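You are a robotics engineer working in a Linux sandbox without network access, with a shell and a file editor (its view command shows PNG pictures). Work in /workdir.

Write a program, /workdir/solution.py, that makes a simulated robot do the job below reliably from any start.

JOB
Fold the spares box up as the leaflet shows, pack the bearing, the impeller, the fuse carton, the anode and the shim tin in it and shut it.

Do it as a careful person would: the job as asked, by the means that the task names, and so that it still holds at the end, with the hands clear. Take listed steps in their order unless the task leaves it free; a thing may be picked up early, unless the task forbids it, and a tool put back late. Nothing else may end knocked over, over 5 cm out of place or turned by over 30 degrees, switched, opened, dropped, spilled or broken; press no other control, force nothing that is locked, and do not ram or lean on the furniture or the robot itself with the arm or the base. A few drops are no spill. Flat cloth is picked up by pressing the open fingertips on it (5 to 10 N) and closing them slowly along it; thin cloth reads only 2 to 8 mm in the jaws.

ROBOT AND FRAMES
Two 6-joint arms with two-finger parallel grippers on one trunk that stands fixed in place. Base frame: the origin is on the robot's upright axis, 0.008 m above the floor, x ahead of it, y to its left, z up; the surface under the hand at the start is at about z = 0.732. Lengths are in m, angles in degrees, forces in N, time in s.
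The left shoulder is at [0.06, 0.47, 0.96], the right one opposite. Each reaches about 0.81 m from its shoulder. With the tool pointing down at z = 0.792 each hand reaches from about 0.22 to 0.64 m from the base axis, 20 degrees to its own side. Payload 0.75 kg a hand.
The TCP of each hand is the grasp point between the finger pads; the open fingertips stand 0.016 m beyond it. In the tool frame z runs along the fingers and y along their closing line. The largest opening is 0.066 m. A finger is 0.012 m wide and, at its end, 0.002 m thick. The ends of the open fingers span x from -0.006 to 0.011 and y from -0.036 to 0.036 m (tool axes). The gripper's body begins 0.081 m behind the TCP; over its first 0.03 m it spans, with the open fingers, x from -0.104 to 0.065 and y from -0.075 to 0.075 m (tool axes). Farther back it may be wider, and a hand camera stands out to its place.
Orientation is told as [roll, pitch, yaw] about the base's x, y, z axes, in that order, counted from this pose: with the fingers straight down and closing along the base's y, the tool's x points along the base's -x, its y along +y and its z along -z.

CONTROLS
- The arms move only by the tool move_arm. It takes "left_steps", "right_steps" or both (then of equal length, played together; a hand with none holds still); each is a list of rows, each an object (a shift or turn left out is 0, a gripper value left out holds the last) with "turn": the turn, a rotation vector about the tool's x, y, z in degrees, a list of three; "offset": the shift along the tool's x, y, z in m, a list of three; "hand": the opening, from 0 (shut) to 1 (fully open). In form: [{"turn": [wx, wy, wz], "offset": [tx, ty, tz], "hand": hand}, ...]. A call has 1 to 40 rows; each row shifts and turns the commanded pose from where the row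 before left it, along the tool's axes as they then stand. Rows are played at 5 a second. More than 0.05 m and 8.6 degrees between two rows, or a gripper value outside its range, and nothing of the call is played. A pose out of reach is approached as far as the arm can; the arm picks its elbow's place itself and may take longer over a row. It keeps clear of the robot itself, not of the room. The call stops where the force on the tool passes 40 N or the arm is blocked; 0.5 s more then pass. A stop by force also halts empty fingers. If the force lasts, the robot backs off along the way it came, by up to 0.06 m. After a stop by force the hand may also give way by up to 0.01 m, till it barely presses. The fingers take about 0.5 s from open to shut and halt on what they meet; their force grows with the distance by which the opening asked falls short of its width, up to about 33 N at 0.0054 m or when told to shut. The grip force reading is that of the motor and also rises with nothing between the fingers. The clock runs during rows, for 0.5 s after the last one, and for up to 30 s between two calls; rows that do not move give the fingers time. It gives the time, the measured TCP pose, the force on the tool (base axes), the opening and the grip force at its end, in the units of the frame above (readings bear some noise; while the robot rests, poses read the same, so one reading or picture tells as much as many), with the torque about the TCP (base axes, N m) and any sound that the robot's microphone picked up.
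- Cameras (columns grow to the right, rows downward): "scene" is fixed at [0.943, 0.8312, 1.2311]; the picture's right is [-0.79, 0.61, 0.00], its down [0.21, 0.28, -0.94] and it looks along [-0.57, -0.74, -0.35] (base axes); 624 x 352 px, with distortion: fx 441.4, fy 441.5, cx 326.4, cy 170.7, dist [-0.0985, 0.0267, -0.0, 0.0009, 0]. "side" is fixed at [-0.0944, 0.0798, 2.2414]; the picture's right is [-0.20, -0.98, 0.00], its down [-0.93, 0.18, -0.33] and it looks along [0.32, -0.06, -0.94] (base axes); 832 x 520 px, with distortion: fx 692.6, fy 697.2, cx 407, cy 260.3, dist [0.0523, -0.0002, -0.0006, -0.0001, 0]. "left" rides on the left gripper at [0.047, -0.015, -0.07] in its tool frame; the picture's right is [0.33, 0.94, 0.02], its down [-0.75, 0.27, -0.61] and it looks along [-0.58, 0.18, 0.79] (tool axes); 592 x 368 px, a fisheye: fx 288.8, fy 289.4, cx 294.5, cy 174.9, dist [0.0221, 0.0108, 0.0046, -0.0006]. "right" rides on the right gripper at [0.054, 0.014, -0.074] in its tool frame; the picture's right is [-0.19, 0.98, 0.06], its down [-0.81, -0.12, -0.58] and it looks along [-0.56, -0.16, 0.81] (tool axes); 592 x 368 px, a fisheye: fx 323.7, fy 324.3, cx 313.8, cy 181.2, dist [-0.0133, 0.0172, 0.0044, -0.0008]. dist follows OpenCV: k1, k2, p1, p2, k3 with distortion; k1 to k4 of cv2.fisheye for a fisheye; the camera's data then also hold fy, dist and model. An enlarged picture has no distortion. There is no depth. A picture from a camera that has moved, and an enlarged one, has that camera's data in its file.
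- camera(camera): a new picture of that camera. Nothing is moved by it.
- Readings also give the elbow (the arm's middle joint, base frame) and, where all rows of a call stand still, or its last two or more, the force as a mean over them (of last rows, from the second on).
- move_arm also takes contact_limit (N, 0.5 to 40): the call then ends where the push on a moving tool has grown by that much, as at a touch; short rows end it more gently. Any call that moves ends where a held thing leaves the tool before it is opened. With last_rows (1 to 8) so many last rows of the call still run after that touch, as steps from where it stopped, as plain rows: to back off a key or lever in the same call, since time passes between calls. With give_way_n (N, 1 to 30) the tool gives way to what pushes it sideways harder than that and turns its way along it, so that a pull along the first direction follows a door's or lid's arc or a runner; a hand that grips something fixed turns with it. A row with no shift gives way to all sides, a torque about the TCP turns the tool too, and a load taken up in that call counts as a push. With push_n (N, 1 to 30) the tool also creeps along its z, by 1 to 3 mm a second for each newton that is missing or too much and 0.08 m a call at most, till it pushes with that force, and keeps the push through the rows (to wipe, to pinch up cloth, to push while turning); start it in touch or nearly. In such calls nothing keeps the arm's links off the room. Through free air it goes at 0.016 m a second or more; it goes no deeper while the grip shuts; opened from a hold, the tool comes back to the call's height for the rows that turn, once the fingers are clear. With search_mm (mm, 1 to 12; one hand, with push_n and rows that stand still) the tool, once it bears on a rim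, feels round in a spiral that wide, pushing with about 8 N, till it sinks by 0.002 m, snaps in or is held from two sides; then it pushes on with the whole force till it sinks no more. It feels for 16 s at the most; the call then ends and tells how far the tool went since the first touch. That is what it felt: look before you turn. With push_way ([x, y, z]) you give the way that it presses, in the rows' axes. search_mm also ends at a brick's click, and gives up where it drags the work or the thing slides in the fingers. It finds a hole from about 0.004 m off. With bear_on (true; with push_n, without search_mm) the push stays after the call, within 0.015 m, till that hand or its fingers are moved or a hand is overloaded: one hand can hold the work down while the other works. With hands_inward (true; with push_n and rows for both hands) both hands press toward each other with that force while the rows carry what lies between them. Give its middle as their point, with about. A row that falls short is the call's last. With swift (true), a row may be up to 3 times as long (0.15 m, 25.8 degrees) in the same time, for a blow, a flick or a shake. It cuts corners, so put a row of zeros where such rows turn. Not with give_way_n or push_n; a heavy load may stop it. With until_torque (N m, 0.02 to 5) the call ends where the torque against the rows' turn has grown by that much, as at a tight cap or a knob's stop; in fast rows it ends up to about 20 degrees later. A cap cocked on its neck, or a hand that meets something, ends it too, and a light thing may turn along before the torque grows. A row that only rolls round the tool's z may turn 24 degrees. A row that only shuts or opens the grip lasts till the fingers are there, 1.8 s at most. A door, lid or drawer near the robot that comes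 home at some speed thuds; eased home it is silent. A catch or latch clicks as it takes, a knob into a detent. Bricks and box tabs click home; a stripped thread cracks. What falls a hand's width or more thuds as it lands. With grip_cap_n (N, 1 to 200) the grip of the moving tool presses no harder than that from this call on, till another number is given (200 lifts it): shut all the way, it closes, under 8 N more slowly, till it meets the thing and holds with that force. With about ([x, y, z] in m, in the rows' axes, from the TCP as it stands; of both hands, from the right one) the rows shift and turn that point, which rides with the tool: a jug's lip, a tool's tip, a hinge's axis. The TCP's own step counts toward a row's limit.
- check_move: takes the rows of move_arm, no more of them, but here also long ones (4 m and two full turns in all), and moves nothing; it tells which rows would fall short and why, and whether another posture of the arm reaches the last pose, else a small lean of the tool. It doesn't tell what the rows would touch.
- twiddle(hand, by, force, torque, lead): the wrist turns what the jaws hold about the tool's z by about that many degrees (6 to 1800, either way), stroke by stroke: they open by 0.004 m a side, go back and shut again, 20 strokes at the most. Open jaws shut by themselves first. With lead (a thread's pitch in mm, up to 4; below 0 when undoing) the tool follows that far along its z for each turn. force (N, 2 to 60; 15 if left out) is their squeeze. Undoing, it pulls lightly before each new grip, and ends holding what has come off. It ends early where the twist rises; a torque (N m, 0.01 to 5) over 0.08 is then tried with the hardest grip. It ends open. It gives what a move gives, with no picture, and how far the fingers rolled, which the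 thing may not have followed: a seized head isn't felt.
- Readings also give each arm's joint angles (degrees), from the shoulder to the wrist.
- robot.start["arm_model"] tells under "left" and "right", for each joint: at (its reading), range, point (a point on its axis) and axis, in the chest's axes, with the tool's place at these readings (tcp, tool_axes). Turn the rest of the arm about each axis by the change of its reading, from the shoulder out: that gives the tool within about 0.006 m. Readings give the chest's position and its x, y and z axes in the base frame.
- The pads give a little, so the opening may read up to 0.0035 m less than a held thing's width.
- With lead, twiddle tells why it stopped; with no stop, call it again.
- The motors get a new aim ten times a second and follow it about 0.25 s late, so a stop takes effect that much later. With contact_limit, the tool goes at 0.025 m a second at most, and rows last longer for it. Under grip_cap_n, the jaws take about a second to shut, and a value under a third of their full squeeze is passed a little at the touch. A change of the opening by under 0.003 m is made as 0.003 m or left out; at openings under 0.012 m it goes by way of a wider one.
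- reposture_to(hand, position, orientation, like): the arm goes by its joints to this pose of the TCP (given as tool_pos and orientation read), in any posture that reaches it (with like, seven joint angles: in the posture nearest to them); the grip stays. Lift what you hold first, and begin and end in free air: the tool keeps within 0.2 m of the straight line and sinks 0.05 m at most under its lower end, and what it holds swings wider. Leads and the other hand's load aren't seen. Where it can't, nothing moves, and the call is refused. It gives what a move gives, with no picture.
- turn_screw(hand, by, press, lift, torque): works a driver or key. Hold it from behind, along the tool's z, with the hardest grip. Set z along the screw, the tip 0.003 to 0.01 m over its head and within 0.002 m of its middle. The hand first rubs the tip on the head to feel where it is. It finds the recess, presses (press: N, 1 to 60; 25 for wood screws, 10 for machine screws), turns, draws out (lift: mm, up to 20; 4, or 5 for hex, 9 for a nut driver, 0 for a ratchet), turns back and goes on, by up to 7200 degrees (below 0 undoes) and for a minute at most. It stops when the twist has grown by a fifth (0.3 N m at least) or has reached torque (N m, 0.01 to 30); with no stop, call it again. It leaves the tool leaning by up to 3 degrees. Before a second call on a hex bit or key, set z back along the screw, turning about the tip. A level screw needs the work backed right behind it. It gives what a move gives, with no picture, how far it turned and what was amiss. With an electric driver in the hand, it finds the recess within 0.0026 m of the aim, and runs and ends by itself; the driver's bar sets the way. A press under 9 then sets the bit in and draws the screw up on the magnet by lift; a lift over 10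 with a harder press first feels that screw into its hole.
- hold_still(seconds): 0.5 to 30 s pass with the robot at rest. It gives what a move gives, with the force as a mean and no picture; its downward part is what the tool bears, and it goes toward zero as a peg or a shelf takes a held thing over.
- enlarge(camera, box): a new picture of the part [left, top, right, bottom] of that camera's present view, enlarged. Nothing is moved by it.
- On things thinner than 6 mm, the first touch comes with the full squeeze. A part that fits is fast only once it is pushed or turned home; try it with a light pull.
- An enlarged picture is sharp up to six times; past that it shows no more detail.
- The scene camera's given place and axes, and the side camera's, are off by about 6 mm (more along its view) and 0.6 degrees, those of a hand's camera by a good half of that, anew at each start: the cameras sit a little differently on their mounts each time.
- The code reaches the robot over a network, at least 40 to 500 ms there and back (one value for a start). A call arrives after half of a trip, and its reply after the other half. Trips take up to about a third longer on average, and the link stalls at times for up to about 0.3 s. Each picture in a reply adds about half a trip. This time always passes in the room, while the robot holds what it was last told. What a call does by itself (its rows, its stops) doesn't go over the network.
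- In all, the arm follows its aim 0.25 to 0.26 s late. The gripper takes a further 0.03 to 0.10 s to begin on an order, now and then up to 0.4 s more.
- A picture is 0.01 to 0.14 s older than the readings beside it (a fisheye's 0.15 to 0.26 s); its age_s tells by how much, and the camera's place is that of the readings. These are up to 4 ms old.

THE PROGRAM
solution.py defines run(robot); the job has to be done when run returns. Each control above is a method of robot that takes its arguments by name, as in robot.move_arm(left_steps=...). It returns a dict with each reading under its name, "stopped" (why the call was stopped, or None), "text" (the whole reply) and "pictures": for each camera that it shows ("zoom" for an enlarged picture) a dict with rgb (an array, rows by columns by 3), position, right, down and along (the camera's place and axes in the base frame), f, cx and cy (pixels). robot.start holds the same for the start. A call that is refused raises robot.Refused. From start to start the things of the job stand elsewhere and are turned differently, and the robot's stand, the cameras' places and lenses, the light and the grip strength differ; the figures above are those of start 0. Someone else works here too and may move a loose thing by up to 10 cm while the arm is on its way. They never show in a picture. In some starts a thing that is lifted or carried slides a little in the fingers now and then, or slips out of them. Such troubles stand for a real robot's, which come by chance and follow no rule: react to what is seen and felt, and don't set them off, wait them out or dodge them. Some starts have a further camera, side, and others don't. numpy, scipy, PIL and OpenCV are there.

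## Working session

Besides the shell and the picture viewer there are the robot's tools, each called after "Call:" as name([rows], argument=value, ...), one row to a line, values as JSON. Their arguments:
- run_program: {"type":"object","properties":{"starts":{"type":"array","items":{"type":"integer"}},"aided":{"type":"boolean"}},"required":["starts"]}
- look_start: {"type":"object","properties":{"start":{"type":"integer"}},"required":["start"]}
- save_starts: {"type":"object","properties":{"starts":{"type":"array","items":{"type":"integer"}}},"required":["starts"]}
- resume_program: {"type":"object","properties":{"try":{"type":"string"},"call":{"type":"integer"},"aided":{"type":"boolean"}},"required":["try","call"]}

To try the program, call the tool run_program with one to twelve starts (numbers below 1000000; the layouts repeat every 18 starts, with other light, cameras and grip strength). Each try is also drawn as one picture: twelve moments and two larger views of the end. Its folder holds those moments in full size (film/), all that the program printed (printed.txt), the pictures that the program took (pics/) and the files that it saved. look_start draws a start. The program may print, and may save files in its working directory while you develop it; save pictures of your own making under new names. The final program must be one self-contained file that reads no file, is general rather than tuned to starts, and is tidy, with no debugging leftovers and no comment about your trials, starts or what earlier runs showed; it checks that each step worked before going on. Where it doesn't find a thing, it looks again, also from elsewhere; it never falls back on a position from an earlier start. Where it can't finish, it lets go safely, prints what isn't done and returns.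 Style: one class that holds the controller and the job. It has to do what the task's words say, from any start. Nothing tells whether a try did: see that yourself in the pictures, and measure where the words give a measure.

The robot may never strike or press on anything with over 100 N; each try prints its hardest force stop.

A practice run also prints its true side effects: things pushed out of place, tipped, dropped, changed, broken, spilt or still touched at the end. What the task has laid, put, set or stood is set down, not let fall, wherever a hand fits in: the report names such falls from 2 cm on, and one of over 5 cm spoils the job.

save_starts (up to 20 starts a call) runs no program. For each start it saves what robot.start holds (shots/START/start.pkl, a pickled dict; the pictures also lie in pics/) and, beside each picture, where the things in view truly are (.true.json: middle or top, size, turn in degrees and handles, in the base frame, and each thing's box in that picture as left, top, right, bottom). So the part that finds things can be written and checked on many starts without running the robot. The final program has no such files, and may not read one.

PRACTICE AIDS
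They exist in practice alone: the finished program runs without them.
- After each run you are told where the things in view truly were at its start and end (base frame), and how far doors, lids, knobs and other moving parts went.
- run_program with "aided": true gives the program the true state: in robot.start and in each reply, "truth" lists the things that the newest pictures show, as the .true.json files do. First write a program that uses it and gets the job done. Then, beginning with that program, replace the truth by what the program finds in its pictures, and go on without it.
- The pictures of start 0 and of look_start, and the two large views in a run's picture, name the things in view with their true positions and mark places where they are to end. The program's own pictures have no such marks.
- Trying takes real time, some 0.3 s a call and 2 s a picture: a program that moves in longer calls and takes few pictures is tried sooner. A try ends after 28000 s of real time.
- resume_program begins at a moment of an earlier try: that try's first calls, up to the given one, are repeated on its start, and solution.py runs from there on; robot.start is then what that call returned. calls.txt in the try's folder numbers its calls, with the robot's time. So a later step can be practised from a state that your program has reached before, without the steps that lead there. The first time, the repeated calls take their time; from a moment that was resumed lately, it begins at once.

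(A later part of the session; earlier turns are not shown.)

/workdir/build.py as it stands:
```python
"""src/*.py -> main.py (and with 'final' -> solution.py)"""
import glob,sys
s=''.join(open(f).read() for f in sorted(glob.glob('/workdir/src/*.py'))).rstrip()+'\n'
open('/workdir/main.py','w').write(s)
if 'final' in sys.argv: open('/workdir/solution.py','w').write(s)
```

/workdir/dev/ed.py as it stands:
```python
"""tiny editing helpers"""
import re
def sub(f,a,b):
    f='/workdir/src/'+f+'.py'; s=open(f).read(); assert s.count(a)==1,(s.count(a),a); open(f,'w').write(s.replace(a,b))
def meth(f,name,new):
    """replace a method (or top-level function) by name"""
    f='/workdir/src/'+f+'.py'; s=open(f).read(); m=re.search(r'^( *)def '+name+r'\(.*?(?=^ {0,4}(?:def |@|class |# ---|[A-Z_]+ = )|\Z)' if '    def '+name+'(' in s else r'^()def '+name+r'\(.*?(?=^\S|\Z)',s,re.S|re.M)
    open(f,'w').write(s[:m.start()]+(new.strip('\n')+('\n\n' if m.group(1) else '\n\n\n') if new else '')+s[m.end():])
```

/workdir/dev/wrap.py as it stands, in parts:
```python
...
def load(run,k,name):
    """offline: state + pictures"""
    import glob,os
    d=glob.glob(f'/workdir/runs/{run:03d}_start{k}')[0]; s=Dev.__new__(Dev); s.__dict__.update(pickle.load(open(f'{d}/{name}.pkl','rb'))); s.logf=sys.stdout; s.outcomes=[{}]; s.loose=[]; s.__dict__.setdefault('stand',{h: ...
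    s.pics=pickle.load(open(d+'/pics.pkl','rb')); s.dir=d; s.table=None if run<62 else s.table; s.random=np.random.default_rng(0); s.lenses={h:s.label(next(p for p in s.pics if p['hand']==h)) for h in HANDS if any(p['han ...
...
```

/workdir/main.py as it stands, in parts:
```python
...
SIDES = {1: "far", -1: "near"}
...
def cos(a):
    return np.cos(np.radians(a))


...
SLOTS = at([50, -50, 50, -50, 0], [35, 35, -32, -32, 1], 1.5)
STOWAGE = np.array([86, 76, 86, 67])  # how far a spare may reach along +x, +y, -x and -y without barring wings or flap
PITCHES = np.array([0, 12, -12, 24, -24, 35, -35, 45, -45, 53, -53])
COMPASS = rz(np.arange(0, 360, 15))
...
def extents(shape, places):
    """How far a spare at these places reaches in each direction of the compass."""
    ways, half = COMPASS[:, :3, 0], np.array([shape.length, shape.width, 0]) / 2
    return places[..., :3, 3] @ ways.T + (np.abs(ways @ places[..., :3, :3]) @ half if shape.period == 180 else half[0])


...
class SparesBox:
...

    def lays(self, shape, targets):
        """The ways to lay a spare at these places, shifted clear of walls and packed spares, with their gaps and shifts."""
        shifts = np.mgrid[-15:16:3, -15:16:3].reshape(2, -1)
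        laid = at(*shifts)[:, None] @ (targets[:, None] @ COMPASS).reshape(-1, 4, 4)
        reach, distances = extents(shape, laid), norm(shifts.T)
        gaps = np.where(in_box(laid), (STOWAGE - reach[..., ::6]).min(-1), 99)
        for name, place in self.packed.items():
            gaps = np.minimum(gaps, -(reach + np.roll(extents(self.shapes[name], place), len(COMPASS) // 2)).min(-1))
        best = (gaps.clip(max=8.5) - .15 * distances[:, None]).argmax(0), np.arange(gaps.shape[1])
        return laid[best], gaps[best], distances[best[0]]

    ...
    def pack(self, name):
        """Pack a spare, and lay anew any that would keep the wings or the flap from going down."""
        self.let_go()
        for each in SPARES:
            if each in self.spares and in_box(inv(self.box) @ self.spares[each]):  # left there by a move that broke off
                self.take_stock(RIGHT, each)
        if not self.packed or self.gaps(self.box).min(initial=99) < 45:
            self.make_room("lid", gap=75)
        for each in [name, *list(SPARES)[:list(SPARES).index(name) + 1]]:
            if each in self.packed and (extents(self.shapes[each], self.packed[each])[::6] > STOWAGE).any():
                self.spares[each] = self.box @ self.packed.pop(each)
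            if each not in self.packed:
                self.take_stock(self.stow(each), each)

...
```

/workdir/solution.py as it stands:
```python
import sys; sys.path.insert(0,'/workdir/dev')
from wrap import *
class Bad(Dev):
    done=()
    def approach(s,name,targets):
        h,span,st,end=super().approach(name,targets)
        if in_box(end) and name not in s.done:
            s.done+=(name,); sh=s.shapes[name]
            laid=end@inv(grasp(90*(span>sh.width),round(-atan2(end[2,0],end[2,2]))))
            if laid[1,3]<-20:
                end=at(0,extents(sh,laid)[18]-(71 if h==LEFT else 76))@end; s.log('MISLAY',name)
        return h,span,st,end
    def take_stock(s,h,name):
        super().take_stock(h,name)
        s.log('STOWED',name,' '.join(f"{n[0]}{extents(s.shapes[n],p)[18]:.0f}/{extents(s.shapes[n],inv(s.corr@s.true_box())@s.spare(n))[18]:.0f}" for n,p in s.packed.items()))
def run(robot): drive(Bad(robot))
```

Call:
run_program(starts=[53,37,38,51], aided=true)

```text
start 53: the program ran to its end; ended at 1786 s after 656 calls; force stops 1, the hardest at 40 N; side effects: none; picture: runs/094_start53/film.png
truly, at the start (base frame, m): spares box middle [0.376, -0.005, 0.732], turned 34.0 degrees; bearing middle [0.573, -0.204, 0.741], turned -115.0 degrees; spares box inside top [0.375, -0.004, 0.734], turned 34.0 degrees; impeller middle [0.519, -0.247, 0.741], turned 106.0 degrees; fuse carton middle [0.298, 0.371, 0.741], turned 139.0 degrees; anode middle [0.687, -0.178, 0.74], turned 86.0 degrees; shim tin middle [0.43, 0.346, 0.741], turned 0.0 degrees; spares box left front ear middle [0.337, -0.162, 0.732], turned to -0.0 degrees (shut 90.0, open 0.0); spares box back wall middle [0.316, 0.083, 0.732], turned to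 -0.0 degrees (shut 90.0, open 0.0); spares box lid middle [0.259, 0.166, 0.732], turned to 0.0 degrees (shut 90.0, open 0.0); spares box left side middle [0.276, -0.073, 0.732], turned to 0.0 degrees (shut 90.0, open 0.0); spares box right lid wing middle [0.349, 0.231, 0.732], turned to 0.0 degrees (shut 90.0, open 0.0); spares box right back ear middle [0.416, 0.15, 0.732], turned to 0.0 degrees (shut 90.0, open 0.0); spares box front wall middle [0.436, -0.093, 0.732], turned to -0.0 degrees (shut 90.0, open 0.0); spares box wall top middle [0.452, -0.116, 0.732], turned to -0.0 degrees (shut 90.0, open 0.0); spares box inner wall middle [0.467, -0.139, 0.732], turned to -0.0 degrees (shut 90.0, open 0.0)
truly, at the end (base frame, m): spares box middle [0.392, -0.06, 0.732], turned 8.0 degrees; bearing middle [0.344, -0.104, 0.744], turned 74.0 degrees; spares box inside top [0.391, -0.058, 0.734], turned 8.0 degrees; impeller middle [0.34, -0.035, 0.744], turned 57.0 degrees; fuse carton middle [0.434, -0.02, 0.744], turned -68.0 degrees; anode middle [0.392, -0.06, 0.743], turned -176.0 degrees; shim tin middle [0.449, -0.087, 0.744], turned 68.0 degrees; spares box left front ear middle [0.335, -0.147, 0.757], turned to 89.6 degrees (shut 90.0, open 0.0); spares box wall top middle [0.402, -0.138, 0.781], turned to 89.2 degrees (shut 90.0, open 0.0); spares box front wall middle [0.403, -0.141, 0.757], turned to 89.4 degrees (shut 90.0, open 0.0); spares box inner wall middle [0.402, -0.134, 0.757], turned to 90.0 degrees (shut 90.0, open 0.0); spares box lid flap middle [0.401, -0.13, 0.759], turned to 86.5 degrees (shut 90.0, open 0.0); spares box right front ear middle [0.469, -0.129, 0.757], turned to 89.6 degrees (shut 90.0, open 0.0); spares box left side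 middle [0.296, -0.073, 0.757], turned to 89.9 degrees (shut 90.0, open 0.0); spares box left lid wing middle [0.301, -0.068, 0.761], turned to 92.1 degrees (shut 90.0, open 0.0); spares box lid middle [0.391, -0.053, 0.78], turned to 93.2 degrees (shut 90.0, open 0.0)
truly, parts that move: spares box left front ear turns from 90 (shut) to 0 (open) degrees: -0 at the start, -28.6 to 172 on the way, 89.6 at the end; spares box back wall turns from 90 (shut) to 0 (open) degrees: -0 at the start, -0.2 to 90.9 on the way, 87.5 at the end; spares box lid turns from 90 (shut) to 0 (open) degrees: 0 at the start, -1.8 to 93.2 on the way, 93.2 at the end; spares box left side turns from 90 (shut) to 0 (open) degrees: 0 at the start, 0 to 147.2 on the way, 89.9 at the end; spares box right lid wing turns from 90 (shut) to 0 (open) degrees: 0 at the start, -0.1 to 172 on the way, 91.2 at the end; spares box right back ear turns from 90 (shut) to 0 (open) degrees: 0 at the start, -8.1 to 172 on the way, 89.7 at the end; spares box front wall turns from 90 (shut) to 0 (open) degrees: -0 at the start, -0.1 to 91.4 on the way, 89.4 at the end; spares box wall top turns from 90 (shut) to 0 (open) degrees: -0 at the start, -0 to 97.6 on the way, 89.2 at the end
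1 stopped in row 1 (left hand): the force on th
DONE

start 37: the program ran to its end; ended at 1854 s after 595 calls; force stops 0; side effects: none; picture: runs/094_start37/film.png
truly, at the start (base frame, m): spares box middle [0.324, -0.109, 0.733], turned 26.0 degrees; bearing middle [0.451, -0.32, 0.742], turned -23.0 degrees; spares box inside top [0.323, -0.107, 0.735], turned 26.0 degrees; impeller middle [0.601, -0.328, 0.742], turned 121.0 degrees; fuse carton middle [0.415, 0.225, 0.742], turned -125.0 degrees; anode middle [0.569, 0.244, 0.741], turned 123.0 degrees; shim tin middle [0.487, -0.412, 0.742], turned -52.0 degrees; spares box right back ear middle [0.387, 0.039, 0.733], turned to 0.0 degrees (shut 90.0, open 0.0); spares box back wall middle [0.278, -0.013, 0.733], turned to -0.0 degrees (shut 90.0, open 0.0); spares box right lid wing middle [0.333, 0.129, 0.733], turned to 0.0 degrees (shut 90.0, open 0.0); spares box right side middle [0.433, -0.056, 0.733], turned to 0.0 degrees (shut 90.0, open 0.0); spares box lid middle [0.234, 0.078, 0.733], turned to -0.0 degrees (shut 90.0, open 0.0); spares box inner wall middle [0.394, -0.254, 0.733], turned to -0.0 degrees (shut 90.0, open 0.0); spares box wall top middle [0.382, -0.23, 0.733], turned to -0.0 degrees (shut 90.0, open 0.0); spares box front wall middle [0.37, -0.205, 0.733], turned to -0.0 degrees (shut 90.0, open 0.0); spares box left back ear middle [0.169, -0.066, 0.733], turned to 0.0 degrees (shut 90.0, open 0.0)
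truly, at the end (base frame, m): spares box middle [0.384, -0.093, 0.733], turned 1.0 degrees; bearing middle [0.332, -0.13, 0.745], turned -34.0 degrees; spares box inside top [0.384, -0.091, 0.735], turned 1.0 degrees; impeller middle [0.332, -0.057, 0.745], turned 166.0 degrees; fuse carton middle [0.433, -0.065, 0.745], turned -73.0 degrees; anode middle [0.384, -0.095, 0.744], turned 137.0 degrees; shim tin middle [0.437, -0.127, 0.745], turned -39.0 degrees; spares box wall top middle [0.386, -0.171, 0.782], turned to 90.0 degrees (shut 90.0, open 0.0); spares box left front ear middle [0.319, -0.173, 0.757], turned to 89.6 degrees (shut 90.0, open 0.0); spares box front wall middle [0.386, -0.174, 0.758], turned to 89.4 degrees (shut 90.0, open 0.0); spares box inner wall middle [0.386, -0.167, 0.758], turned to 89.1 degrees (shut 90.0, open 0.0); spares box lid flap middle [0.386, -0.163, 0.76], turned to 86.4 degrees (shut 90.0, open 0.0); spares box right front ear middle [0.453, -0.169, 0.757], turned to 89.6 degrees (shut 90.0, open 0.0); spares box left side middle [0.288, -0.095, 0.758], turned to 90.4 degrees (shut 90.0, open 0.0); spares box left lid wing middle [0.294, -0.091, 0.762], turned to 95.0 degrees (shut 90.0, open 0.0); spares box lid middle [0.384, -0.086, 0.781], turned to 93.3 degrees (shut 90.0, open 0.0)
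truly, parts that move: spares box right back ear turns from 90 (shut) to 0 (open) degrees: 0 at the start, -11.2 to 172 on the way, 89.5 at the end; spares box back wall turns from 90 (shut) to 0 (open) degrees: -0 at the start, -0.1 to 90.8 on the way, 87.5 at the end; spares box right lid wing turns from 90 (shut) to 0 (open) degrees: 0 at the start, -0.1 to 172 on the way, 95.1 at the end; spares box right side turns from 90 (shut) to 0 (open) degrees: 0 at the start, 0 to 140 on the way, 90.5 at the end; spares box lid turns from 90 (shut) to 0 (open) degrees: -0 at the start, -1.9 to 93.3 on the way, 93.3 at the end; spares box inner wall turns from 90 (shut) to 0 (open) degrees: -0 at the start, -1 to 110.5 on the way, 89.1 at the end; spares box wall top turns from 90 (shut) to 0 (open) degrees: -0 at the start, -0 to 97.7 on the way, 90 at the end; spares box front wall turns from 90 (shut) to 0 (open) degrees: -0 at the start, -0.1 to 91.3 on the way, 89.4 at the end
DONE

start 38: the program ran to its end; ended at 2051 s after 668 calls; force stops 0; side effects: none; picture: runs/094_start38/film.png
truly, at the start (base frame, m): spares box middle [0.394, -0.063, 0.744], turned 30.0 degrees; bearing middle [0.489, 0.363, 0.753], turned 147.0 degrees; spares box inside top [0.393, -0.061, 0.745], turned 30.0 degrees; impeller middle [0.22, 0.459, 0.753], turned 40.0 degrees; fuse carton middle [0.537, -0.313, 0.752], turned -31.0 degrees; anode middle [0.707, -0.218, 0.752], turned -60.0 degrees; shim tin middle [0.672, -0.361, 0.753], turned 136.0 degrees; spares box lid middle [0.291, 0.117, 0.744], turned to 0.0 degrees (shut 90.0, open 0.0); spares box right lid wing middle [0.386, 0.175, 0.744], turned to 0.0 degrees (shut 90.0, open 0.0);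 spares box back wall middle [0.341, 0.03, 0.744], turned to -0.0 degrees (shut 90.0, open 0.0); spares box lid flap middle [0.244, 0.201, 0.744], turned to 0.0 degrees (shut 90.0, open 0.0); spares box right back ear middle [0.447, 0.089, 0.744], turned to 0.0 degrees (shut 90.0, open 0.0); spares box left lid wing middle [0.193, 0.065, 0.744], turned to 0.0 degrees (shut 90.0, open 0.0); spares box left back ear middle [0.236, -0.031, 0.744], turned to 0.0 degrees (shut 90.0, open 0.0); spares box right side middle [0.499, -0.003, 0.744], turned to 0.0 degrees (shut 90.0, open 0.0); spares box left side middle [0.289, -0.123, 0.744], turned to 0.0 degrees (shut 90.0, open 0.0)
truly, at the end (base frame, m): spares box middle [0.427, -0.078, 0.744], turned 9.0 degrees; bearing middle [0.373, -0.046, 0.756], turned -137.0 degrees; spares box inside top [0.427, -0.076, 0.745], turned 9.0 degrees; impeller middle [0.429, -0.081, 0.756], turned 128.0 degrees; fuse carton middle [0.381, -0.114, 0.755], turned 113.0 degrees; anode middle [0.473, -0.106, 0.755], turned -24.0 degrees; shim tin middle [0.472, -0.035, 0.756], turned -112.0 degrees; spares box left front ear middle [0.373, -0.166, 0.769], turned to 89.6 degrees (shut 90.0, open 0.0); spares box wall top middle [0.44, -0.156, 0.793], turned to 86.6 degrees (shut 90.0, open 0.0); spares box front wall middle [0.44, -0.159, 0.769], turned to 89.4 degrees (shut 90.0, open 0.0); spares box inner wall middle [0.439, -0.152, 0.769], turned to 92.6 degrees (shut 90.0, open 0.0); spares box lid flap middle [0.438, -0.148, 0.773], turned to 87.0 degrees (shut 90.0, open 0.0); spares box left side middle [0.332, -0.093, 0.769], turned to 89.2 degrees (shut 90.0, open 0.0); spares box left lid wing middle [0.339, -0.088,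 0.774], turned to 101.0 degrees (shut 90.0, open 0.0); spares box right front ear middle [0.506, -0.145, 0.769], turned to 89.6 degrees (shut 90.0, open 0.0); spares box lid middle [0.426, -0.071, 0.793], turned to 92.6 degrees (shut 90.0, open 0.0)
truly, parts that move: spares box lid turns from 90 (shut) to 0 (open) degrees: 0 at the start, -1.9 to 92.6 on the way, 92.6 at the end; spares box right lid wing turns from 90 (shut) to 0 (open) degrees: 0 at the start, 0 to 172 on the way, 94 at the end; spares box back wall turns from 90 (shut) to 0 (open) degrees: -0 at the start, -0 to 90.8 on the way, 87.5 at the end; spares box lid flap turns from 90 (shut) to 0 (open) degrees: 0 at the start, -41.3 to 103.8 on the way, 87 at the end; spares box right back ear turns from 90 (shut) to 0 (open) degrees: 0 at the start, -14 to 172 on the way, 89.5 at the end; spares box left lid wing turns from 90 (shut) to 0 (open) degrees: 0 at the start, 0 to 172 on the way, 101 at the end; spares box left back ear turns from 90 (shut) to 0 (open) degrees: 0 at the start, -31.9 to 172 on the way, 89.5 at the end; spares box right side turns from 90 (shut) to 0 (open) degrees: 0 at the start, 0 to 141.3 on the way, 89.2 at the end
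DONE

start 51: the program ran to its end; ended at 1693 s after 594 calls; force stops 0; side effects: none; picture: runs/094_start51/film.png
truly, at the start (base frame, m): spares box middle [0.429, -0.098, 0.744], turned 5.0 degrees; bearing middle [0.593, 0.247, 0.753], turned -52.0 degrees; spares box inside top [0.429, -0.096, 0.745], turned 5.0 degrees; impeller middle [0.462, -0.418, 0.753], turned -2.0 degrees; fuse carton middle [0.596, -0.444, 0.752], turned 59.0 degrees; anode middle [0.417, 0.316, 0.752], turned -91.0 degrees; shim tin middle [0.769, -0.365, 0.752], turned 4.0 degrees; spares box inner wall middle [0.443, -0.259, 0.744], turned to -0.0 degrees (shut 90.0, open 0.0); spares box wall top middle [0.441, -0.232, 0.744], turned to -0.0 degrees (shut 90.0, open 0.0); spares box front wall middle [0.439, -0.204, 0.744], turned to -0.0 degrees (shut 90.0, open 0.0); spares box left back ear middle [0.299, -0.003, 0.744], turned to 0.0 degrees (shut 90.0, open 0.0); spares box left front ear middle [0.318, -0.216, 0.744], turned to -0.0 degrees (shut 90.0, open 0.0); spares box right front ear middle [0.559, -0.194, 0.744], turned to -0.0 degrees (shut 90.0, open 0.0); spares box left lid wing middle [0.3, 0.102, 0.744], turned to 0.0 degrees (shut 90.0, open 0.0); spares box back wall middle [0.42, 0.008, 0.744], turned to -0.0 degrees (shut 90.0, open 0.0); spares box lid middle [0.411, 0.108, 0.744], turned to 0.0 degrees (shut 90.0, open 0.0)
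truly, at the end (base frame, m): spares box middle [0.395, -0.098, 0.744], turned 4.0 degrees; bearing middle [0.343, -0.062, 0.756], turned -121.0 degrees; spares box inside top [0.395, -0.096, 0.745], turned 4.0 degrees; impeller middle [0.346, -0.134, 0.756], turned 18.0 degrees; fuse carton middle [0.439, -0.128, 0.755], turned 168.0 degrees; anode middle [0.441, -0.067, 0.755], turned 110.0 degrees; spares box wall top middle [0.401, -0.176, 0.793], turned to 90.0 degrees (shut 90.0, open 0.0); spares box left front ear middle [0.334, -0.181, 0.769], turned to 89.6 degrees (shut 90.0, open 0.0); spares box front wall middle [0.401, -0.179, 0.769], turned to 89.4 degrees (shut 90.0, open 0.0); spares box inner wall middle [0.401, -0.172, 0.769], turned to 89.1 degrees (shut 90.0, open 0.0); spares box lid flap middle [0.4, -0.168, 0.772], turned to 86.8 degrees (shut 90.0, open 0.0); spares box right front ear middle [0.468, -0.171, 0.768], turned to 89.6 degrees (shut 90.0, open 0.0); spares box left side middle [0.299, -0.105, 0.769], turned to 89.5 degrees (shut 90.0, open 0.0); spares box left lid wing middle [0.304, -0.101, 0.774], turned to 93.0 degrees (shut 90.0, open 0.0); spares box lid middle [0.394, -0.09, 0.792], turned to 92.9 degrees (shut 90.0, open 0.0); spares box right lid wing middle [0.485, -0.086, 0.774], turned to 93.5 degrees (shut 90.0, open 0.0)
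truly, parts that move: spares box inner wall turns from 90 (shut) to 0 (open) degrees: -0 at the start, -0 to 110.9 on the way, 89.1 at the end; spares box wall top turns from 90 (shut) to 0 (open) degrees: -0 at the start, -0 to 97.6 on the way, 90 at the end; spares box front wall turns from 90 (shut) to 0 (open) degrees: -0 at the start, -0.1 to 91.3 on the way, 89.4 at the end; spares box left back ear turns from 90 (shut) to 0 (open) degrees: 0 at the start, -51.3 to 172 on the way, 89.4 at the end; spares box left front ear turns from 90 (shut) to 0 (open) degrees: -0 at the start, -51.3 to 172 on the way, 89.6 at the end; spares box right front ear turns from 90 (shut) to 0 (open) degrees: -0 at the start, -8.5 to 172 on the way, 89.6 at the end; spares box left lid wing turns from 90 (shut) to 0 (open) degrees: 0 at the start, 0 to 172 on the way, 93 at the end; spares box back wall turns from 90 (shut) to 0 (open) degrees: -0 at the start, -0.2 to 90.7 on the way, 87.4 at the end
DONE
```

```bash
cd /workdir && for k in 53 37 38 51; do echo == $k; grep -E "MISLAY|STOWED|FAIL" runs/094_start$k/log.txt | cut -c1-90 | tr '\n' ';'; echo; done; awk '/MARK s10/,/MARK s12/' runs/094_start38/log.txt | grep -v "view/travel\|anchor\|park" | cut -c1-130 | head -30; grep -o "nW[0-9]*\|wt[0-9]*" runs/094_start38/log.txt | uniq | tr '\n' ' '; sed -n '/def fold_wing/,/def fold_flap/p' src/e_job.py; grep -n -A16 "^def wing_pinch" src/a_strokes.py
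```

```text
== 53
FAIL 1 stopped in row 1 (left hand): the force on the tool passed its limit at 40 N (the r;MISLAY bearing;STOWED bearing b59/60;STOWED impeller i-9/-6 b60/59;STOWED fuse carton f0/-2 i-6/-6 b61/59;STOWED anode a18/17 f-1/-2 i-6/-6 b59/60;MISLAY shim tin;STOWED shim tin s72/68 a20/16 f1/-2 i-4/-6 b62/59;STOWED shim tin s54/55 a17/15 f-2/-2 i-6/-6 b58/59;
== 37
MISLAY bearing;STOWED bearing b58/58;STOWED impeller i-12/-11 b57/58;STOWED fuse carton f7/6 i-10/-11 b60/59;STOWED anode a32/31 f7/6 i-10/-11 b60/59;MISLAY shim tin;STOWED shim tin s56/56 a31/29 f4/5 i-11/-11 b57/57;
== 38
STOWED bearing b-10/-11;STOWED impeller i34/29 b-15/-16;MISLAY fuse carton;STOWED fuse carton f69/69 i26/29 b-18/-17;STOWED fuse carton f60/60 i26/28 b-18/-17;MISLAY anode;STOWED anode a73/73 f61/60 i27/29 b-17/-17;STOWED anode a60/60 f60/60 i26/29 b-18/-17;STOWED shim tin s-15/-14 a61/60 f60/60 i27/29 b-17/-17;
== 51
STOWED bearing b-12/-12;MISLAY impeller;STOWED impeller i58/58 b-15/-15;MISLAY fuse carton;STOWED fuse carton f67/66 i59/58 b-15/-16;STOWED anode a4/2 f67/65 i62/57 b-15/-16;STOWED fuse carton f59/57 a3/3 i59/58 b-16/-16;STOWED shim tin s16/15 f62/59 a3/3 i56/58 b-16/-16;
MARK s10 431 t=1289 real=1383
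432 r let_go/rise [-4 60 76] w66 N0 P-0  @2,-1,-2,-0
433 r take_wall/travel [ -1 -80  76] w30 N0 P3  @2,-1,-2,-0
434 r carry/take_wall [  0 -81  22] w30 N0 P0  @2,-1,-2,-0
435 r take_wall/grip [  0 -81  21] w8 N33 P0  @2,-2,-2,-0
437 r make_room/carry [-16 -81  22] w8 N33 P2  @0,-3,-1,-10
438 r carry/grip [ -1 -80  21] w50 N0 P1  @0,-1,-2,1
439 r carry/rise [  0 -78  76] w50 N0 P2  @0,-1,-2,1
446 LOOK q0.95 1s [-1  0  0] 
447 r hold/travel [ 0 63 75] w66 N0 P-1  @4,1,-2,0
448 r fold_wing/hold [-2 62  4] w66 N0 P1  @4,1,-2,0
449 r hold/press [ 0 63  3] w66 N0 P26  @5,2,-2,0
450 l fold_wing/travel [-120  287  165] w45 N0 P2  @4,2,-2,0
451 l fold_wing [-119  214  107] w45 N0 P4  @4,2,-2,0
452 l take_sheet/grip [-118  213  106] w2 N33 P-0 bw40 @4,2,-2,0
453 l fold_wing [-109  202  122] w2 N33 P3 nW48 @4,4,-2,0
454 l fold_wing/grip [-110  201  122] w22 N0 P3 nW40 @4,4,-2,0
455 l fold_wing [-111  274  181] w22 N0 P2  @4,4,-2,0
461 LOOK q0.94 1s [0 0 0] bw36/38 l4/0 nW43/40
462 l fold_wing/travel [-137  288  166] w24 N0 P7  @3,2,-2,1
463 l fold_wing [-136  212  103] w24 N0 P7  @3,2,-2,1
464 l fold_wing [-66 208 104] w6 N18 P4 nW172 fl-9 @3,2,-2,-0
465 l fold_wing/grip [-66 208 104] w6 N18 P4  @3,2,-2,-0
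466 l fold_wing/grip [-66 209 104] w16 N1 P5 nW160 fl-11 @3,2,-2,-0
467 l fold_wing [-61 196 121] w66 N0 P2 nW102 fl-14 @3,2,-2,-0
468 l fold_wing [-63 273 183] w66 N0 P3  @3,2,-2,-0
474 LOOK q0.93 2s [1 1 0] bw38/38 l1/0 nW100/102
MARK s11 474 t=1432 real=1548
475 l fold_flap/travel [  0 301 149] w45 N0 P3  @2,0,-2,0
476 l fold_flap [  0 254 132] w45 N0 P4  @2,0,-2,0
wt30 wt9 wt8 wt39 wt15 wt21 wt17 wt20 wt56 wt67 wt96 wt70 wt80 wt88 wt85 nW48 nW40 nW43 nW172 nW160 nW102 nW100 wt87     def fold_wing(self, g):
        wing = SIDES[g] + " wing"
        self.begin(wing, "back wall", "lid")
        if self.angles[wing] < 25:
            self.hold(RIGHT, BACK_PIN, 27)
            path = self.choose(LEFT, wing_lift(g, self.open_lid(), self.angles[wing]), 20)
            self.travel(LEFT, path[0], 45)
            self.go(LEFT, path[1], step=20)
            self.take_sheet()
            self.go(LEFT, path[2:-1])
            self.grip(LEFT, 22)
            self.go(LEFT, path[-1], step=20)
            self.look_at_lid({wing: 40})
        self.hold(RIGHT, BACK_PIN, 27)
        path, openings = self.choose(LEFT, wing_pinch(g, self.open_lid()), 30), WING_PINCH[:, 3]
        self.travel(LEFT, path[0], openings[0])
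        self.go(LEFT, path[1], step=20)
        self.go(LEFT, path[2:], openings[2:], step=6, grip_cap_n=200)
        doubled = self.grip(LEFT, 0) > 3.2
        self.grip(LEFT, 16)
        self.go(LEFT, at(*21 * self.open_lid()[:3, 2]) @ path[-1], [JAWS], step=5)
        self.go(LEFT, path[0] @ inv(path[1]) @ self.aimed(LEFT), step=20)
        self.look_at_lid({wing: 94})
        require(doubled and self.angles[wing] > 86, f"the {wing} has not stayed in")

    def fold_flap(self):
157:def wing_pinch(g, lid):
158-    """The upper finger takes a wing on over, till the jaws press it flat against the lid."""
159-    outward, y, above, opening = WING_PINCH.T
160-    return variants(lambda splay, heading: lid @ at(g * (92 + outward), y, above - opening / 2) @ rz(splay)
161-                    @ tool(0, 0, 0, 0, 90, heading), (0, -12, 12), (0, 180))
162-
163-
164-def flap_fold(back, lid, start):
165-    """The jaws take the flap by its faces and turn it in, letting the lid sink meanwhile."""
166-    angles = np.array([start, start, 25, 40, 60, 80, 95, 108, 85, 55, 55])
167-    sunk = np.array([0, 0, .1, .2, .3, .4, .45, .5, .3, 0, 0])
168-    frames = lid_frame(back * (1 - sunk), lid) @ at(0, 283.8) @ rx(angles)
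169-    return variants(lambda x, heading: frames @ tool(x, np.r_[65, [14] * 9, 65], 0, 0, 90, heading), (0, 30, -30), (0, 180))
170-
171-
172-# Angles of back wall and lid, how far from its crease the upper finger pushes the lid, and the hand's lean.
173-LID_PUSH = np.array([(14, 0, 260, 72), (15, 0, 200, 72), (17, 0, 140, 72), (30, 0, 135, 76), (50, 2, 115, 70),
```

```bash
cd /workdir && python3 - <<'E'
import glob,re
out=[]
for f in sorted(glob.glob('runs/0[789]*/log.txt')):
    T=open(f).read(); r=[]
    for w,m in(('fW','s10'),('nW','s11')):
        if 'MARK '+m not in T: continue
        seg='\n'.join(l for l in T.split('MARK '+m)[0].split('\n') if 'LOOK' not in l); v=re.findall(w+r'(-?\d+)',seg); e=re.findall(w+r'(-?\d+)/',T.split('MARK '+m)[0])
        r.append('>'.join(v[-3:])+'~'+(e[-1] if e else ''))
    if r: out.append(f[5:8]+'/'+f[14:-8]+' '+' '.join(r))
print(' | '.join(out))
E
sed -n 150,156p src/a_strokes.py
```

```text
070/10 ~ ~ | 070/11 ~ ~ | 070/12 ~ ~ | 070/13 ~ ~ | 070/21 ~ ~ | 070/22 ~ ~ | 070/26 ~ ~ | 070/33 ~ ~ | 072/36 ~ ~ | 072/37 ~ ~ | 072/38 ~ ~ | 072/41 ~ ~ | 072/42 ~ ~ | 072/43 ~ ~ | 072/44 ~ ~ | 072/45 ~ ~ | 072/50 ~ ~ | 072/51 ~ ~ | 072/52 ~ ~ | 072/53 ~ ~ | 076/100 ~ ~ | 076/104 ~ ~ | 076/105 ~ ~ | 076/111 ~ ~ | 076/55 ~ ~ | 083/126 ~ ~ | 083/144 ~ ~ | 083/54 ~ ~ | 083/85 ~ ~ | 085/100 172>162>96~94 172>161>97~96 | 085/104 172>152>95~93 172>160>94~93 | 085/111 172>154>95~94 172>160>93~92 | 085/139 172>158>95~93 172>161>93~93 | 085/145 172>156>94~93 172>159>95~94 | 085/54 172>155>94~93 172>160>101~100 | 085/56 172>158>92~94 172>157>92~90 | 085/57 172>157>93~91 172>157>93~91 | 093/126 172>157>95~92 172>159>93~91 | 093/301 172>156>94~93 172>159>94~92 | 093/36 172>156>93~97 172>159>95~94 | 093/37 172>155>95~93 172>162>95~94 | 093/53 172>160>92~91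 172>161>93~91 | 094/37 172>154>96~94 172>160>96~95 | 094/38 172>162>95~92 172>160>102~100 | 094/51 172>153>94~92 172>160>94~93 | 094/53 172>160>92~90 172>161>93~91


WING_PINCH = np.array([(45, 345, 10, 24), (45, 246, 10, 24), (26, 246, 14, 28), (14, 246, 21, 35), (0, 246, 25, 38),
                       (-14, 246, 25, 36), (-25, 246, 21, 29), (-32, 246, 15, 21), (-34, 246, 8, 13),
                       (-30, 246, 1.5, 3)])
```

```bash
cd /workdir && python3 - <<'E'
import glob,pickle,sys
from main import *
o=[]
for f in sorted(glob.glob('runs/0[6789]*/s12.pkl')):
    try: d=pickle.load(open(f,'rb'))
    except Exception as e: continue
    o.append(f"{f[6:8]}/{f[14:-8]}:{d['true'].get('far wing',0):.0f},{d['true'].get('near wing',0):.0f}")
print(*o)
E
for r in 085_start54 085_start100 094_start51; do awk '/MARK s10/,/MARK s11/' runs/$r/log.txt | grep -v "view/travel\|anchor\|park" | cut -c1-100 | tail -9 | head -7; done
```

```text
67/15:95,96 67/16:96,96 67/17:95,97 69/2:83,83 69/5:80,83 69/6:86,90 69/7:81,83 69/8:79,83 70/10:92,94 70/11:98,101 70/12:92,93 70/13:92,92 70/21:96,93 70/22:94,94 70/26:94,94 70/33:95,93 72/36:94,94 72/37:96,94 72/38:95,94 72/41:94,93 72/42:96,95 72/43:94,94 72/44:94,92 72/45:94,96 72/50:94,94 72/51:93,95 72/52:95,94 72/53:92,94 76/100:96,96 76/104:95,94 76/105:94,95 76/111:93,92 76/55:93,94 83/126:94,92 83/144:101,94 83/54:94,0 83/85:95,94 85/100:95,96 85/104:95,94 85/111:95,93 85/139:94,93 85/145:94,95 85/54:94,101 85/56:92,92 85/57:93,93 93/126:94,93 93/301:94,94 93/36:93,95 93/37:95,95 93/53:92,93 94/37:96,96 94/38:95,102 94/51:94,94 94/53:92,93
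554 l fold_wing/travel [-137  296  154] w24 N0 P6  @1,5,-2,1
555 l fold_wing [-138  215   97] w24 N0 P6  @1,5,-2,0
556 l fold_wing [-63 211  99] w8 N6 P2 nW172 @1,5,-2,0
557 l fold_wing/grip [-63 211  99] w8 N6 P2  @1,5,-2,0
558 l fold_wing/grip [-63 212  99] w16 N1 P4 nW160 fl-10 @1,5,-2,0
559 l fold_wing [-63 201 115] w66 N0 P4 nW101 fl-13 @1,5,-2,0
560 l fold_wing [-62 281 172] w66 N0 P1  @1,5,-2,0
445 l fold_wing/travel [-137  289  164] w24 N0 P1  @2,2,-2,0
446 l fold_wing [-137  212  101] w24 N0 P2  @2,2,-2,-1
447 l fold_wing [-66 208 103] w6 N27 P1 nW172 fl-9 @2,2,-2,-1
448 l fold_wing/grip [-66 208 103] w6 N27 P1  @2,2,-2,-1
449 l fold_wing/grip [-65 210 102] w14 N2 P1 nW161 fl-7 @2,2,-2,-1
450 l fold_wing [-62 197 119] w66 N0 P1 nW97 fl-14 @2,2,-2,-1
451 l fold_wing [-62 273 182] w66 N0 P-0  @2,2,-2,-1
392 l fold_wing/travel [-136  292  159] w24 N0 P3  @-3,-1,-1,-0
393 l fold_wing [-136  215   98] w24 N0 P3  @-3,-1,-1,-0
394 l fold_wing [-65 212  98] w6 N18 P-1 nW172 fl-9 @-2,-1,-1,-1
395 l fold_wing/grip [-65 212  98] w6 N19 P-0  @-2,-1,-1,-1
396 l fold_wing/grip [-65 212  98] w14 N2 P-1 nW160 @-2,-1,-1,-1
397 l fold_wing [-61 200 116] w66 N0 P-1 nW94 fl-13 @-2,-1,-1,-1
398 l fold_wing [-63 277 177] w66 N0 P2  @-2,-1,-1,-1
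```

```bash
cd /workdir && python3 - <<'E'
import sys; sys.path.insert(0,'dev')
from ed import *
sub('a_strokes','''STOWAGE = np.array([86, 76, 86, 67])  # how far a spare may reach along +x, +y, -x and -y without barring wings or flap
''','')
sub('e_job','''    def lays(self, shape, targets):''','''    def lid_gap(self, reach):
        """How clear a spare with these extents keeps of the wings, the back ears and the flap of the shut box."""
        far, near = (89 + 41 * cos(np.clip(self.angles[name + " wing"], 92, 104)) for name in SIDES.values())
        return ((far, 76, near, 67) - reach[..., ::len(COMPASS) // 4]).min(-1)

    def lays(self, shape, targets):''')
sub('e_job','(STOWAGE - reach[..., ::6]).min(-1)','self.lid_gap(reach)')
sub('e_job','(extents(self.shapes[each], self.packed[each])[::6] > STOWAGE).any()','self.lid_gap(extents(self.shapes[each], self.packed[each])) < 0')
E
python3 build.py final; python3 dev/packsim.py | grep -o " m-\?[0-9]* g-\?[0-9]*" | sort | uniq -c | awk '{m=substr($2,2)+0; g=substr($3,2)+0; if (m<1||g<6) print}'; awk 'length>125' solution.py; python3 -m pyflakes solution.py 2>&1 | head; sed -n '/def lid_gap/,/def lookout/p' solution.py; grep -n "import\|open(" solution.py
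```

```text
      1  m-0 g99
      1  m0 g18
      1  m0 g7
      2  m3 g5
      1  m5 g2
      1  m7 g5
        needs[name + " wing"] = [(20, {LEFT: wing_lift(g, lid)}), (30, {LEFT: wing_pinch(g, lid)}), (JAWS, {RIGHT: BACK_PIN})]
                    *[(50, {hand: variants(lambda x, heading: tool(0, 0, [8, 70], x, 22 * end, heading), (0, -12), (90, -90))})
        """Fit the camera's pose over the flat blank, which lies near one of these places; tells whether the outline matched."""
            x, y, angle = self.random.normal(0, spread * np.array([[35], [70], [14 * (self.angles["far side"] > 50)]]), (3, 80))
        """Lift the box a little by its front wall, or by a side before that is made, and take it as far as one grip allows."""
python3.13: No module named pyflakes
    def lid_gap(self, reach):
        """How clear a spare with these extents keeps of the wings, the back ears and the flap of the shut box."""
        far, near = (89 + 41 * cos(np.clip(self.angles[name + " wing"], 92, 104)) for name in SIDES.values())
        return ((far, 76, near, 67) - reach[..., ::len(COMPASS) // 4]).min(-1)

    def lays(self, shape, targets):
        """The ways to lay a spare at these places, shifted clear of walls and packed spares, with their gaps and shifts."""
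        shifts = np.mgrid[-15:16:3, -15:16:3].reshape(2, -1)
        laid = at(*shifts)[:, None] @ (targets[:, None] @ COMPASS).reshape(-1, 4, 4)
        reach, distances = extents(shape, laid), norm(shifts.T)
        gaps = np.where(in_box(laid), self.lid_gap(reach), 99)
        for name, place in self.packed.items():
            gaps = np.minimum(gaps, -(reach + np.roll(extents(self.shapes[name], place), len(COMPASS) // 2)).min(-1))
        best = (gaps.clip(max=8.5) - .15 * distances[:, None]).argmax(0), np.arange(gaps.shape[1])
        return laid[best], gaps[best], distances[best[0]]

    def gape(self, place, span):
        """How wide the jaws open to take a spare; less so in the box, where the walls are near."""
        return min(span + (14 if in_box(inv(self.box) @ place) else 26), JAWS)

    def plan_transfer(self, name, targets):
        """The merit, hand, width, grasp and last pose with which a spare is best taken to one of these places."""
        (length, width, _, period, _), place = self.shapes[name], self.spares.pop(name)
        above, plans = at(z=np.array([8, 60])), []
        for hand, pitch, span in product(HANDS, PITCHES, {width, length}):
            squares = range(90 * (span > width), 360, period)
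            headings, skews, rolls = np.array(list(product(squares, (0, 8, -8, 16, -16), (0, 8, -8, 16, -16)))).T
            starts = inv(self.box) @ place @ grasp(headings + skews, pitch, rolls)
            if self.joint_room(hand, self.postures(hand, self.box @ starts)).max() < -60 and plans:
                continue
            rooms = self.margins(hand, above @ starts[:, None], self.box, self.gape(place, span), off_box=True)
            tips = [in_box(starts @ at(0, g * (span / 2 + 3))) for g in SIDES]
            rooms = np.interp(rooms, [-500, 2, 12, 25], [-1500, 2, 12, 12.2]) - 50 * (tips[0] != tips[1])
            rooms -= .6 * np.abs(rolls) + .6 * np.abs(skews) * (period > 20)
            nearest_first = np.argsort(norm((self.box @ targets)[:, :3, 3] - SHOULDER[hand]))
            laid, gaps, shifts = self.lays(self.shapes[name], targets[nearest_first])
            ends = laid @ grasp(squares[0], pitch)
            fits = np.minimum(self.margins(hand, above @ ends[:, None], self.box, span + 6, off_box=True), gaps - 2)
            fits = np.interp(fits, [-500, -2, 5, 25], [-1500, -3, 7.5, 8])
            fits -= 4.5 * (np.arange(len(ends)) // len(COMPASS)) + .3 * shifts
            merit = rooms.max() + fits.max() - abs(pitch) / 8 - 12 * (span > width)
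            plans.append((merit, hand, span, starts[rooms.argmax()], ends[fits.argmax()]))
        self.spares[name] = place
        return max(plans, key=lambda plan: plan[0])

    def lookout(self, hand, start):
7:from collections import namedtuple
8:from contextlib import suppress
9:from itertools import compress, product
11:import cv2
12:import numpy as np
13:from scipy.ndimage import map_coordinates
14:from scipy.optimize import least_squares
15:from scipy.spatial import cKDTree
16:from scipy.spatial.transform import Rotation
```

Call:
run_program(starts=[312,313,314,315,316,317,318,319,320,321,322,323])

```text
start 312: the program ran to its end; ended at 1603 s after 568 calls; force stops 0; side effects: none; picture: runs/095_start312/film.png
truly, at the start (base frame, m): spares box middle [0.365, -0.108, 0.742], turned 14.0 degrees; bearing middle [0.356, -0.343, 0.751], turned -179.0 degrees; spares box inside top [0.364, -0.106, 0.744], turned 14.0 degrees; impeller middle [0.464, 0.384, 0.751], turned -5.0 degrees; fuse carton middle [0.506, -0.291, 0.751], turned 50.0 degrees; anode middle [0.505, -0.368, 0.75], turned -78.0 degrees; shim tin middle [0.583, 0.241, 0.751], turned 171.0 degrees; spares box back wall middle [0.339, -0.005, 0.742], turned to -0.0 degrees (shut 90.0, open 0.0); spares box lid middle [0.315, 0.093, 0.742], turned to 0.0 degrees (shut 90.0, open 0.0); spares box right lid wing middle [0.422, 0.123, 0.742], turned to 0.0 degrees (shut 90.0, open 0.0); spares box right back ear middle [0.457, 0.024, 0.742], turned to 0.0 degrees (shut 90.0, open 0.0); spares box left lid wing middle [0.207, 0.07, 0.742], turned to 0.0 degrees (shut 90.0, open 0.0); spares box left back ear middle [0.222, -0.034, 0.742], turned to 0.0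 degrees (shut 90.0, open 0.0); spares box lid flap middle [0.292, 0.187, 0.742], turned to 0.0 degrees (shut 90.0, open 0.0); spares box inner wall middle [0.403, -0.265, 0.742], turned to -0.0 degrees (shut 90.0, open 0.0); spares box wall top middle [0.397, -0.238, 0.742], turned to -0.0 degrees (shut 90.0, open 0.0)
truly, at the end (base frame, m): spares box middle [0.387, -0.072, 0.742], turned 4.0 degrees; bearing middle [0.339, -0.108, 0.754], turned -161.0 degrees; spares box inside top [0.386, -0.07, 0.744], turned 4.0 degrees; impeller middle [0.34, -0.042, 0.754], turned -70.0 degrees; fuse carton middle [0.424, -0.095, 0.754], turned 34.0 degrees; anode middle [0.431, -0.031, 0.753], turned -131.0 degrees; shim tin middle [0.385, -0.068, 0.754], turned 169.0 degrees; spares box wall top middle [0.392, -0.15, 0.791], turned to 89.0 degrees (shut 90.0, open 0.0); spares box left front ear middle [0.325, -0.155, 0.767], turned to 89.6 degrees (shut 90.0, open 0.0); spares box front wall middle [0.392, -0.153, 0.767], turned to 89.4 degrees (shut 90.0, open 0.0); spares box inner wall middle [0.392, -0.146, 0.767], turned to 90.2 degrees (shut 90.0, open 0.0); spares box lid flap middle [0.391, -0.142, 0.771], turned to 87.2 degrees (shut 90.0, open 0.0); spares box right front ear middle [0.459, -0.145, 0.767], turned to 89.6 degrees (shut 90.0, open 0.0); spares box left lid wing middle [0.296, -0.074, 0.773], turned to 95.7 degrees (shut 90.0, open 0.0); spares box left side middle [0.29, -0.078, 0.767], turned to 89.2 degrees (shut 90.0, open 0.0); spares box lid middle [0.386, -0.065, 0.791], turned to 92.5 degrees (shut 90.0, open 0.0)
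truly, parts that move: spares box back wall turns from 90 (shut) to 0 (open) degrees: -0 at the start, -0 to 90.9 on the way, 87.4 at the end; spares box lid turns from 90 (shut) to 0 (open) degrees: 0 at the start, -1.8 to 92.5 on the way, 92.5 at the end; spares box right lid wing turns from 90 (shut) to 0 (open) degrees: 0 at the start, -0.3 to 172 on the way, 95 at the end; spares box right back ear turns from 90 (shut) to 0 (open) degrees: 0 at the start, -8.6 to 172 on the way, 89.9 at the end; spares box left lid wing turns from 90 (shut) to 0 (open) degrees: 0 at the start, 0 to 172 on the way, 95.7 at the end; spares box left back ear turns from 90 (shut) to 0 (open) degrees: 0 at the start, -36.7 to 172 on the way, 89.4 at the end; spares box lid flap turns from 90 (shut) to 0 (open) degrees: 0 at the start, -31.2 to 108.1 on the way, 87.2 at the end; spares box inner wall turns from 90 (shut) to 0 (open) degrees: -0 at the start, -1.3 to 111.8 on the way, 90.2 at the end
The box is packed and shut.

start 313: the program ran to its end; ended at 1773 s after 625 calls; force stops 1, the hardest at 40 N; side effects: none; picture: runs/095_start313/film.png
truly, at the start (base frame, m): spares box middle [0.342, -0.163, 0.734], turned 1.0 degrees; bearing middle [0.292, 0.259, 0.743], turned -64.0 degrees; spares box inside top [0.342, -0.161, 0.735], turned 1.0 degrees; impeller middle [0.545, 0.281, 0.743], turned -51.0 degrees; fuse carton middle [0.301, -0.493, 0.742], turned -4.0 degrees; anode middle [0.406, -0.549, 0.742], turned -177.0 degrees; shim tin middle [0.391, -0.405, 0.743], turned 110.0 degrees; spares box lid middle [0.337, 0.044, 0.734], turned to 0.0 degrees (shut 90.0, open 0.0); spares box back wall middle [0.339, -0.057, 0.734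], turned to -0.0 degrees (shut 90.0, open 0.0); spares box right lid wing middle [0.448, 0.05, 0.734], turned to 0.0 degrees (shut 90.0, open 0.0); spares box right back ear middle [0.46, -0.054, 0.734], turned to 0.0 degrees (shut 90.0, open 0.0); spares box left lid wing middle [0.226, 0.045, 0.734], turned to 0.0 degrees (shut 90.0, open 0.0); spares box lid flap middle [0.334, 0.141, 0.734], turned to 0.0 degrees (shut 90.0, open 0.0); spares box left back ear middle [0.218, -0.06, 0.734], turned to 0.0 degrees (shut 90.0, open 0.0); spares box right side middle [0.463, -0.16, 0.734], turned to 0.0 degrees (shut 90.0, open 0.0); spares box left side middle [0.221, -0.166, 0.734], turned to 0.0 degrees (shut 90.0, open 0.0)
truly, at the end (base frame, m): spares box middle [0.375, -0.089, 0.734], turned 4.0 degrees; bearing middle [0.327, -0.06, 0.746], turned -135.0 degrees; spares box inside top [0.375, -0.087, 0.735], turned 4.0 degrees; impeller middle [0.424, -0.059, 0.746], turned -147.0 degrees; fuse carton middle [0.322, -0.122, 0.745], turned 82.0 degrees; shim tin middle [0.428, -0.12, 0.746], turned 148.0 degrees; spares box wall top middle [0.38, -0.167, 0.783], turned to 89.1 degrees (shut 90.0, open 0.0); spares box left front ear middle [0.313, -0.171, 0.759], turned to 89.6 degrees (shut 90.0, open 0.0); spares box front wall middle [0.381, -0.17, 0.759], turned to 89.4 degrees (shut 90.0, open 0.0); spares box lid flap middle [0.38, -0.159, 0.764], turned to 87.3 degrees (shut 90.0, open 0.0); spares box inner wall middle [0.38, -0.163, 0.759], turned to 90.0 degrees (shut 90.0, open 0.0); spares box right front ear middle [0.447, -0.163, 0.758], turned to 89.6 degrees (shut 90.0, open 0.0); spares box left lid wing middle [0.284, -0.091, 0.765],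 turned to 92.7 degrees (shut 90.0, open 0.0); spares box left side middle [0.279, -0.095, 0.759], turned to 89.2 degrees (shut 90.0, open 0.0); spares box lid middle [0.375, -0.082, 0.783], turned to 92.3 degrees (shut 90.0, open 0.0); leaflet middle [0.596, -0.176, 0.865], turned -94.0 degrees
truly, parts that move: spares box lid turns from 90 (shut) to 0 (open) degrees: 0 at the start, -1.7 to 92.3 on the way, 92.3 at the end; spares box back wall turns from 90 (shut) to 0 (open) degrees: -0 at the start, -0 to 90.7 on the way, 87.4 at the end; spares box right lid wing turns from 90 (shut) to 0 (open) degrees: 0 at the start, 0 to 172 on the way, 92.7 at the end; spares box right back ear turns from 90 (shut) to 0 (open) degrees: 0 at the start, -12.4 to 172 on the way, 89.5 at the end; spares box left lid wing turns from 90 (shut) to 0 (open) degrees: 0 at the start, 0 to 172 on the way, 92.7 at the end; spares box lid flap turns from 90 (shut) to 0 (open) degrees: 0 at the start, -30.9 to 108 on the way, 87.3 at the end; spares box left back ear turns from 90 (shut) to 0 (open) degrees: 0 at the start, -16 to 172 on the way, 89.4 at the end; spares box right side turns from 90 (shut) to 0 (open) degrees: 0 at the start, 0 to 140.6 on the way, 90.9 at the end
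Trouble: stopped in row 14 (left hand): the force on the tool passed its limit at 40 N (the readings are from after the stop); the commanded pose is now the measured one
The box is packed and shut.

start 314: the program ran to its end; ended at 1803 s after 659 calls; force stops 0; side effects: none; picture: runs/095_start314/film.png
truly, at the start (base frame, m): spares box middle [0.253, -0.146, 0.743], turned -4.0 degrees; bearing middle [0.284, -0.447, 0.752], turned 117.0 degrees; spares box inside top [0.253, -0.144, 0.745], turned -4.0 degrees; impeller middle [0.387, 0.228, 0.752], turned 144.0 degrees; fuse carton middle [0.586, 0.069, 0.752], turned 133.0 degrees; anode middle [0.372, -0.484, 0.751], turned 162.0 degrees; shim tin middle [0.352, -0.605, 0.752], turned -105.0 degrees; spares box back wall middle [0.261, -0.04, 0.743], turned to -0.0 degrees (shut 90.0, open 0.0); spares box right back ear middle [0.381, -0.049, 0.743], turned to 0.0 degrees (shut 90.0, open 0.0); spares box lid middle [0.268, 0.061, 0.743], turned to 0.0 degrees (shut 90.0, open 0.0); spares box right side middle [0.374, -0.154, 0.743], turned to 0.0 degrees (shut 90.0, open 0.0); spares box right lid wing middle [0.379, 0.056, 0.743], turned to 0.0 degrees (shut 90.0, open 0.0); spares box left back ear middle [0.14, -0.032, 0.743], turned to 0.0 degrees (shut 90.0, open 0.0); spares box inner wall middle [0.242, -0.307, 0.743], turned to -0.0 degrees (shut 90.0, open 0.0); spares box left side middle [0.132, -0.137, 0.743], turned to 0.0 degrees (shut 90.0, open 0.0); spares box wall top middle [0.244, -0.28, 0.743], turned to -0.0 degrees (shut 90.0, open 0.0)
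truly, at the end (base frame, m): spares box middle [0.333, 0.015, 0.743], turned -5.0 degrees; bearing middle [0.279, -0.013, 0.755], turned 27.0 degrees; spares box inside top [0.333, 0.017, 0.745], turned -5.0 degrees; impeller middle [0.287, 0.053, 0.755], turned -139.0 degrees; fuse carton middle [0.388, 0.04, 0.755], turned 100.0 degrees; anode middle [0.381, -0.021, 0.754], turned -156.0 degrees; shim tin middle [0.332, 0.016, 0.755], turned -152.0 degrees; leaflet middle [0.541, -0.245, 0.874], turned -101.0 degrees; spares box left back ear middle [0.27, 0.099, 0.768], turned to 89.4 degrees (shut 90.0, open 0.0); spares box back wall middle [0.34, 0.098, 0.768], turned to 87.5 degrees (shut 90.0, open 0.0); spares box wall top middle [0.327, -0.063, 0.792], turned to 89.7 degrees (shut 90.0, open 0.0); spares box right back ear middle [0.408, 0.088, 0.768], turned to 89.4 degrees (shut 90.0, open 0.0); spares box front wall middle [0.326, -0.066, 0.768], turned to 89.4 degrees (shut 90.0, open 0.0); spares box inner wall middle [0.327, -0.059, 0.768], turned to 89.5 degrees (shut 90.0, open 0.0); spares box right front ear middle [0.394, -0.068, 0.768], turned to 89.6 degrees (shut 90.0, open 0.0); spares box lid flap middle [0.327, -0.055, 0.77], turned to 86.3 degrees (shut 90.0, open 0.0)
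truly, parts that move: spares box back wall turns from 90 (shut) to 0 (open) degrees: -0 at the start, -0.1 to 90.7 on the way, 87.5 at the end; spares box right back ear turns from 90 (shut) to 0 (open) degrees: 0 at the start, -19.8 to 172 on the way, 89.4 at the end; spares box lid turns from 90 (shut) to 0 (open) degrees: 0 at the start, -3 to 93.4 on the way, 93.4 at the end; spares box right side turns from 90 (shut) to 0 (open) degrees: 0 at the start, 0 to 143.6 on the way, 89.8 at the end; spares box right lid wing turns from 90 (shut) to 0 (open) degrees: 0 at the start, 0 to 172 on the way, 93.1 at the end; spares box left back ear turns from 90 (shut) to 0 (open) degrees: 0 at the start, -12.9 to 172 on the way, 89.4 at the end; spares box inner wall turns from 90 (shut) to 0 (open) degrees: -0 at the start, -0.9 to 110.9 on the way, 89.5 at the end; spares box left side turns from 90 (shut) to 0 (open) degrees: 0 at the start, 0 to 140.8 on the way, 89.7 at the end
Trouble: stopped in row 2 (left hand): the held thing left the tool; the commanded pose is now the measured one
The box is packed and shut.

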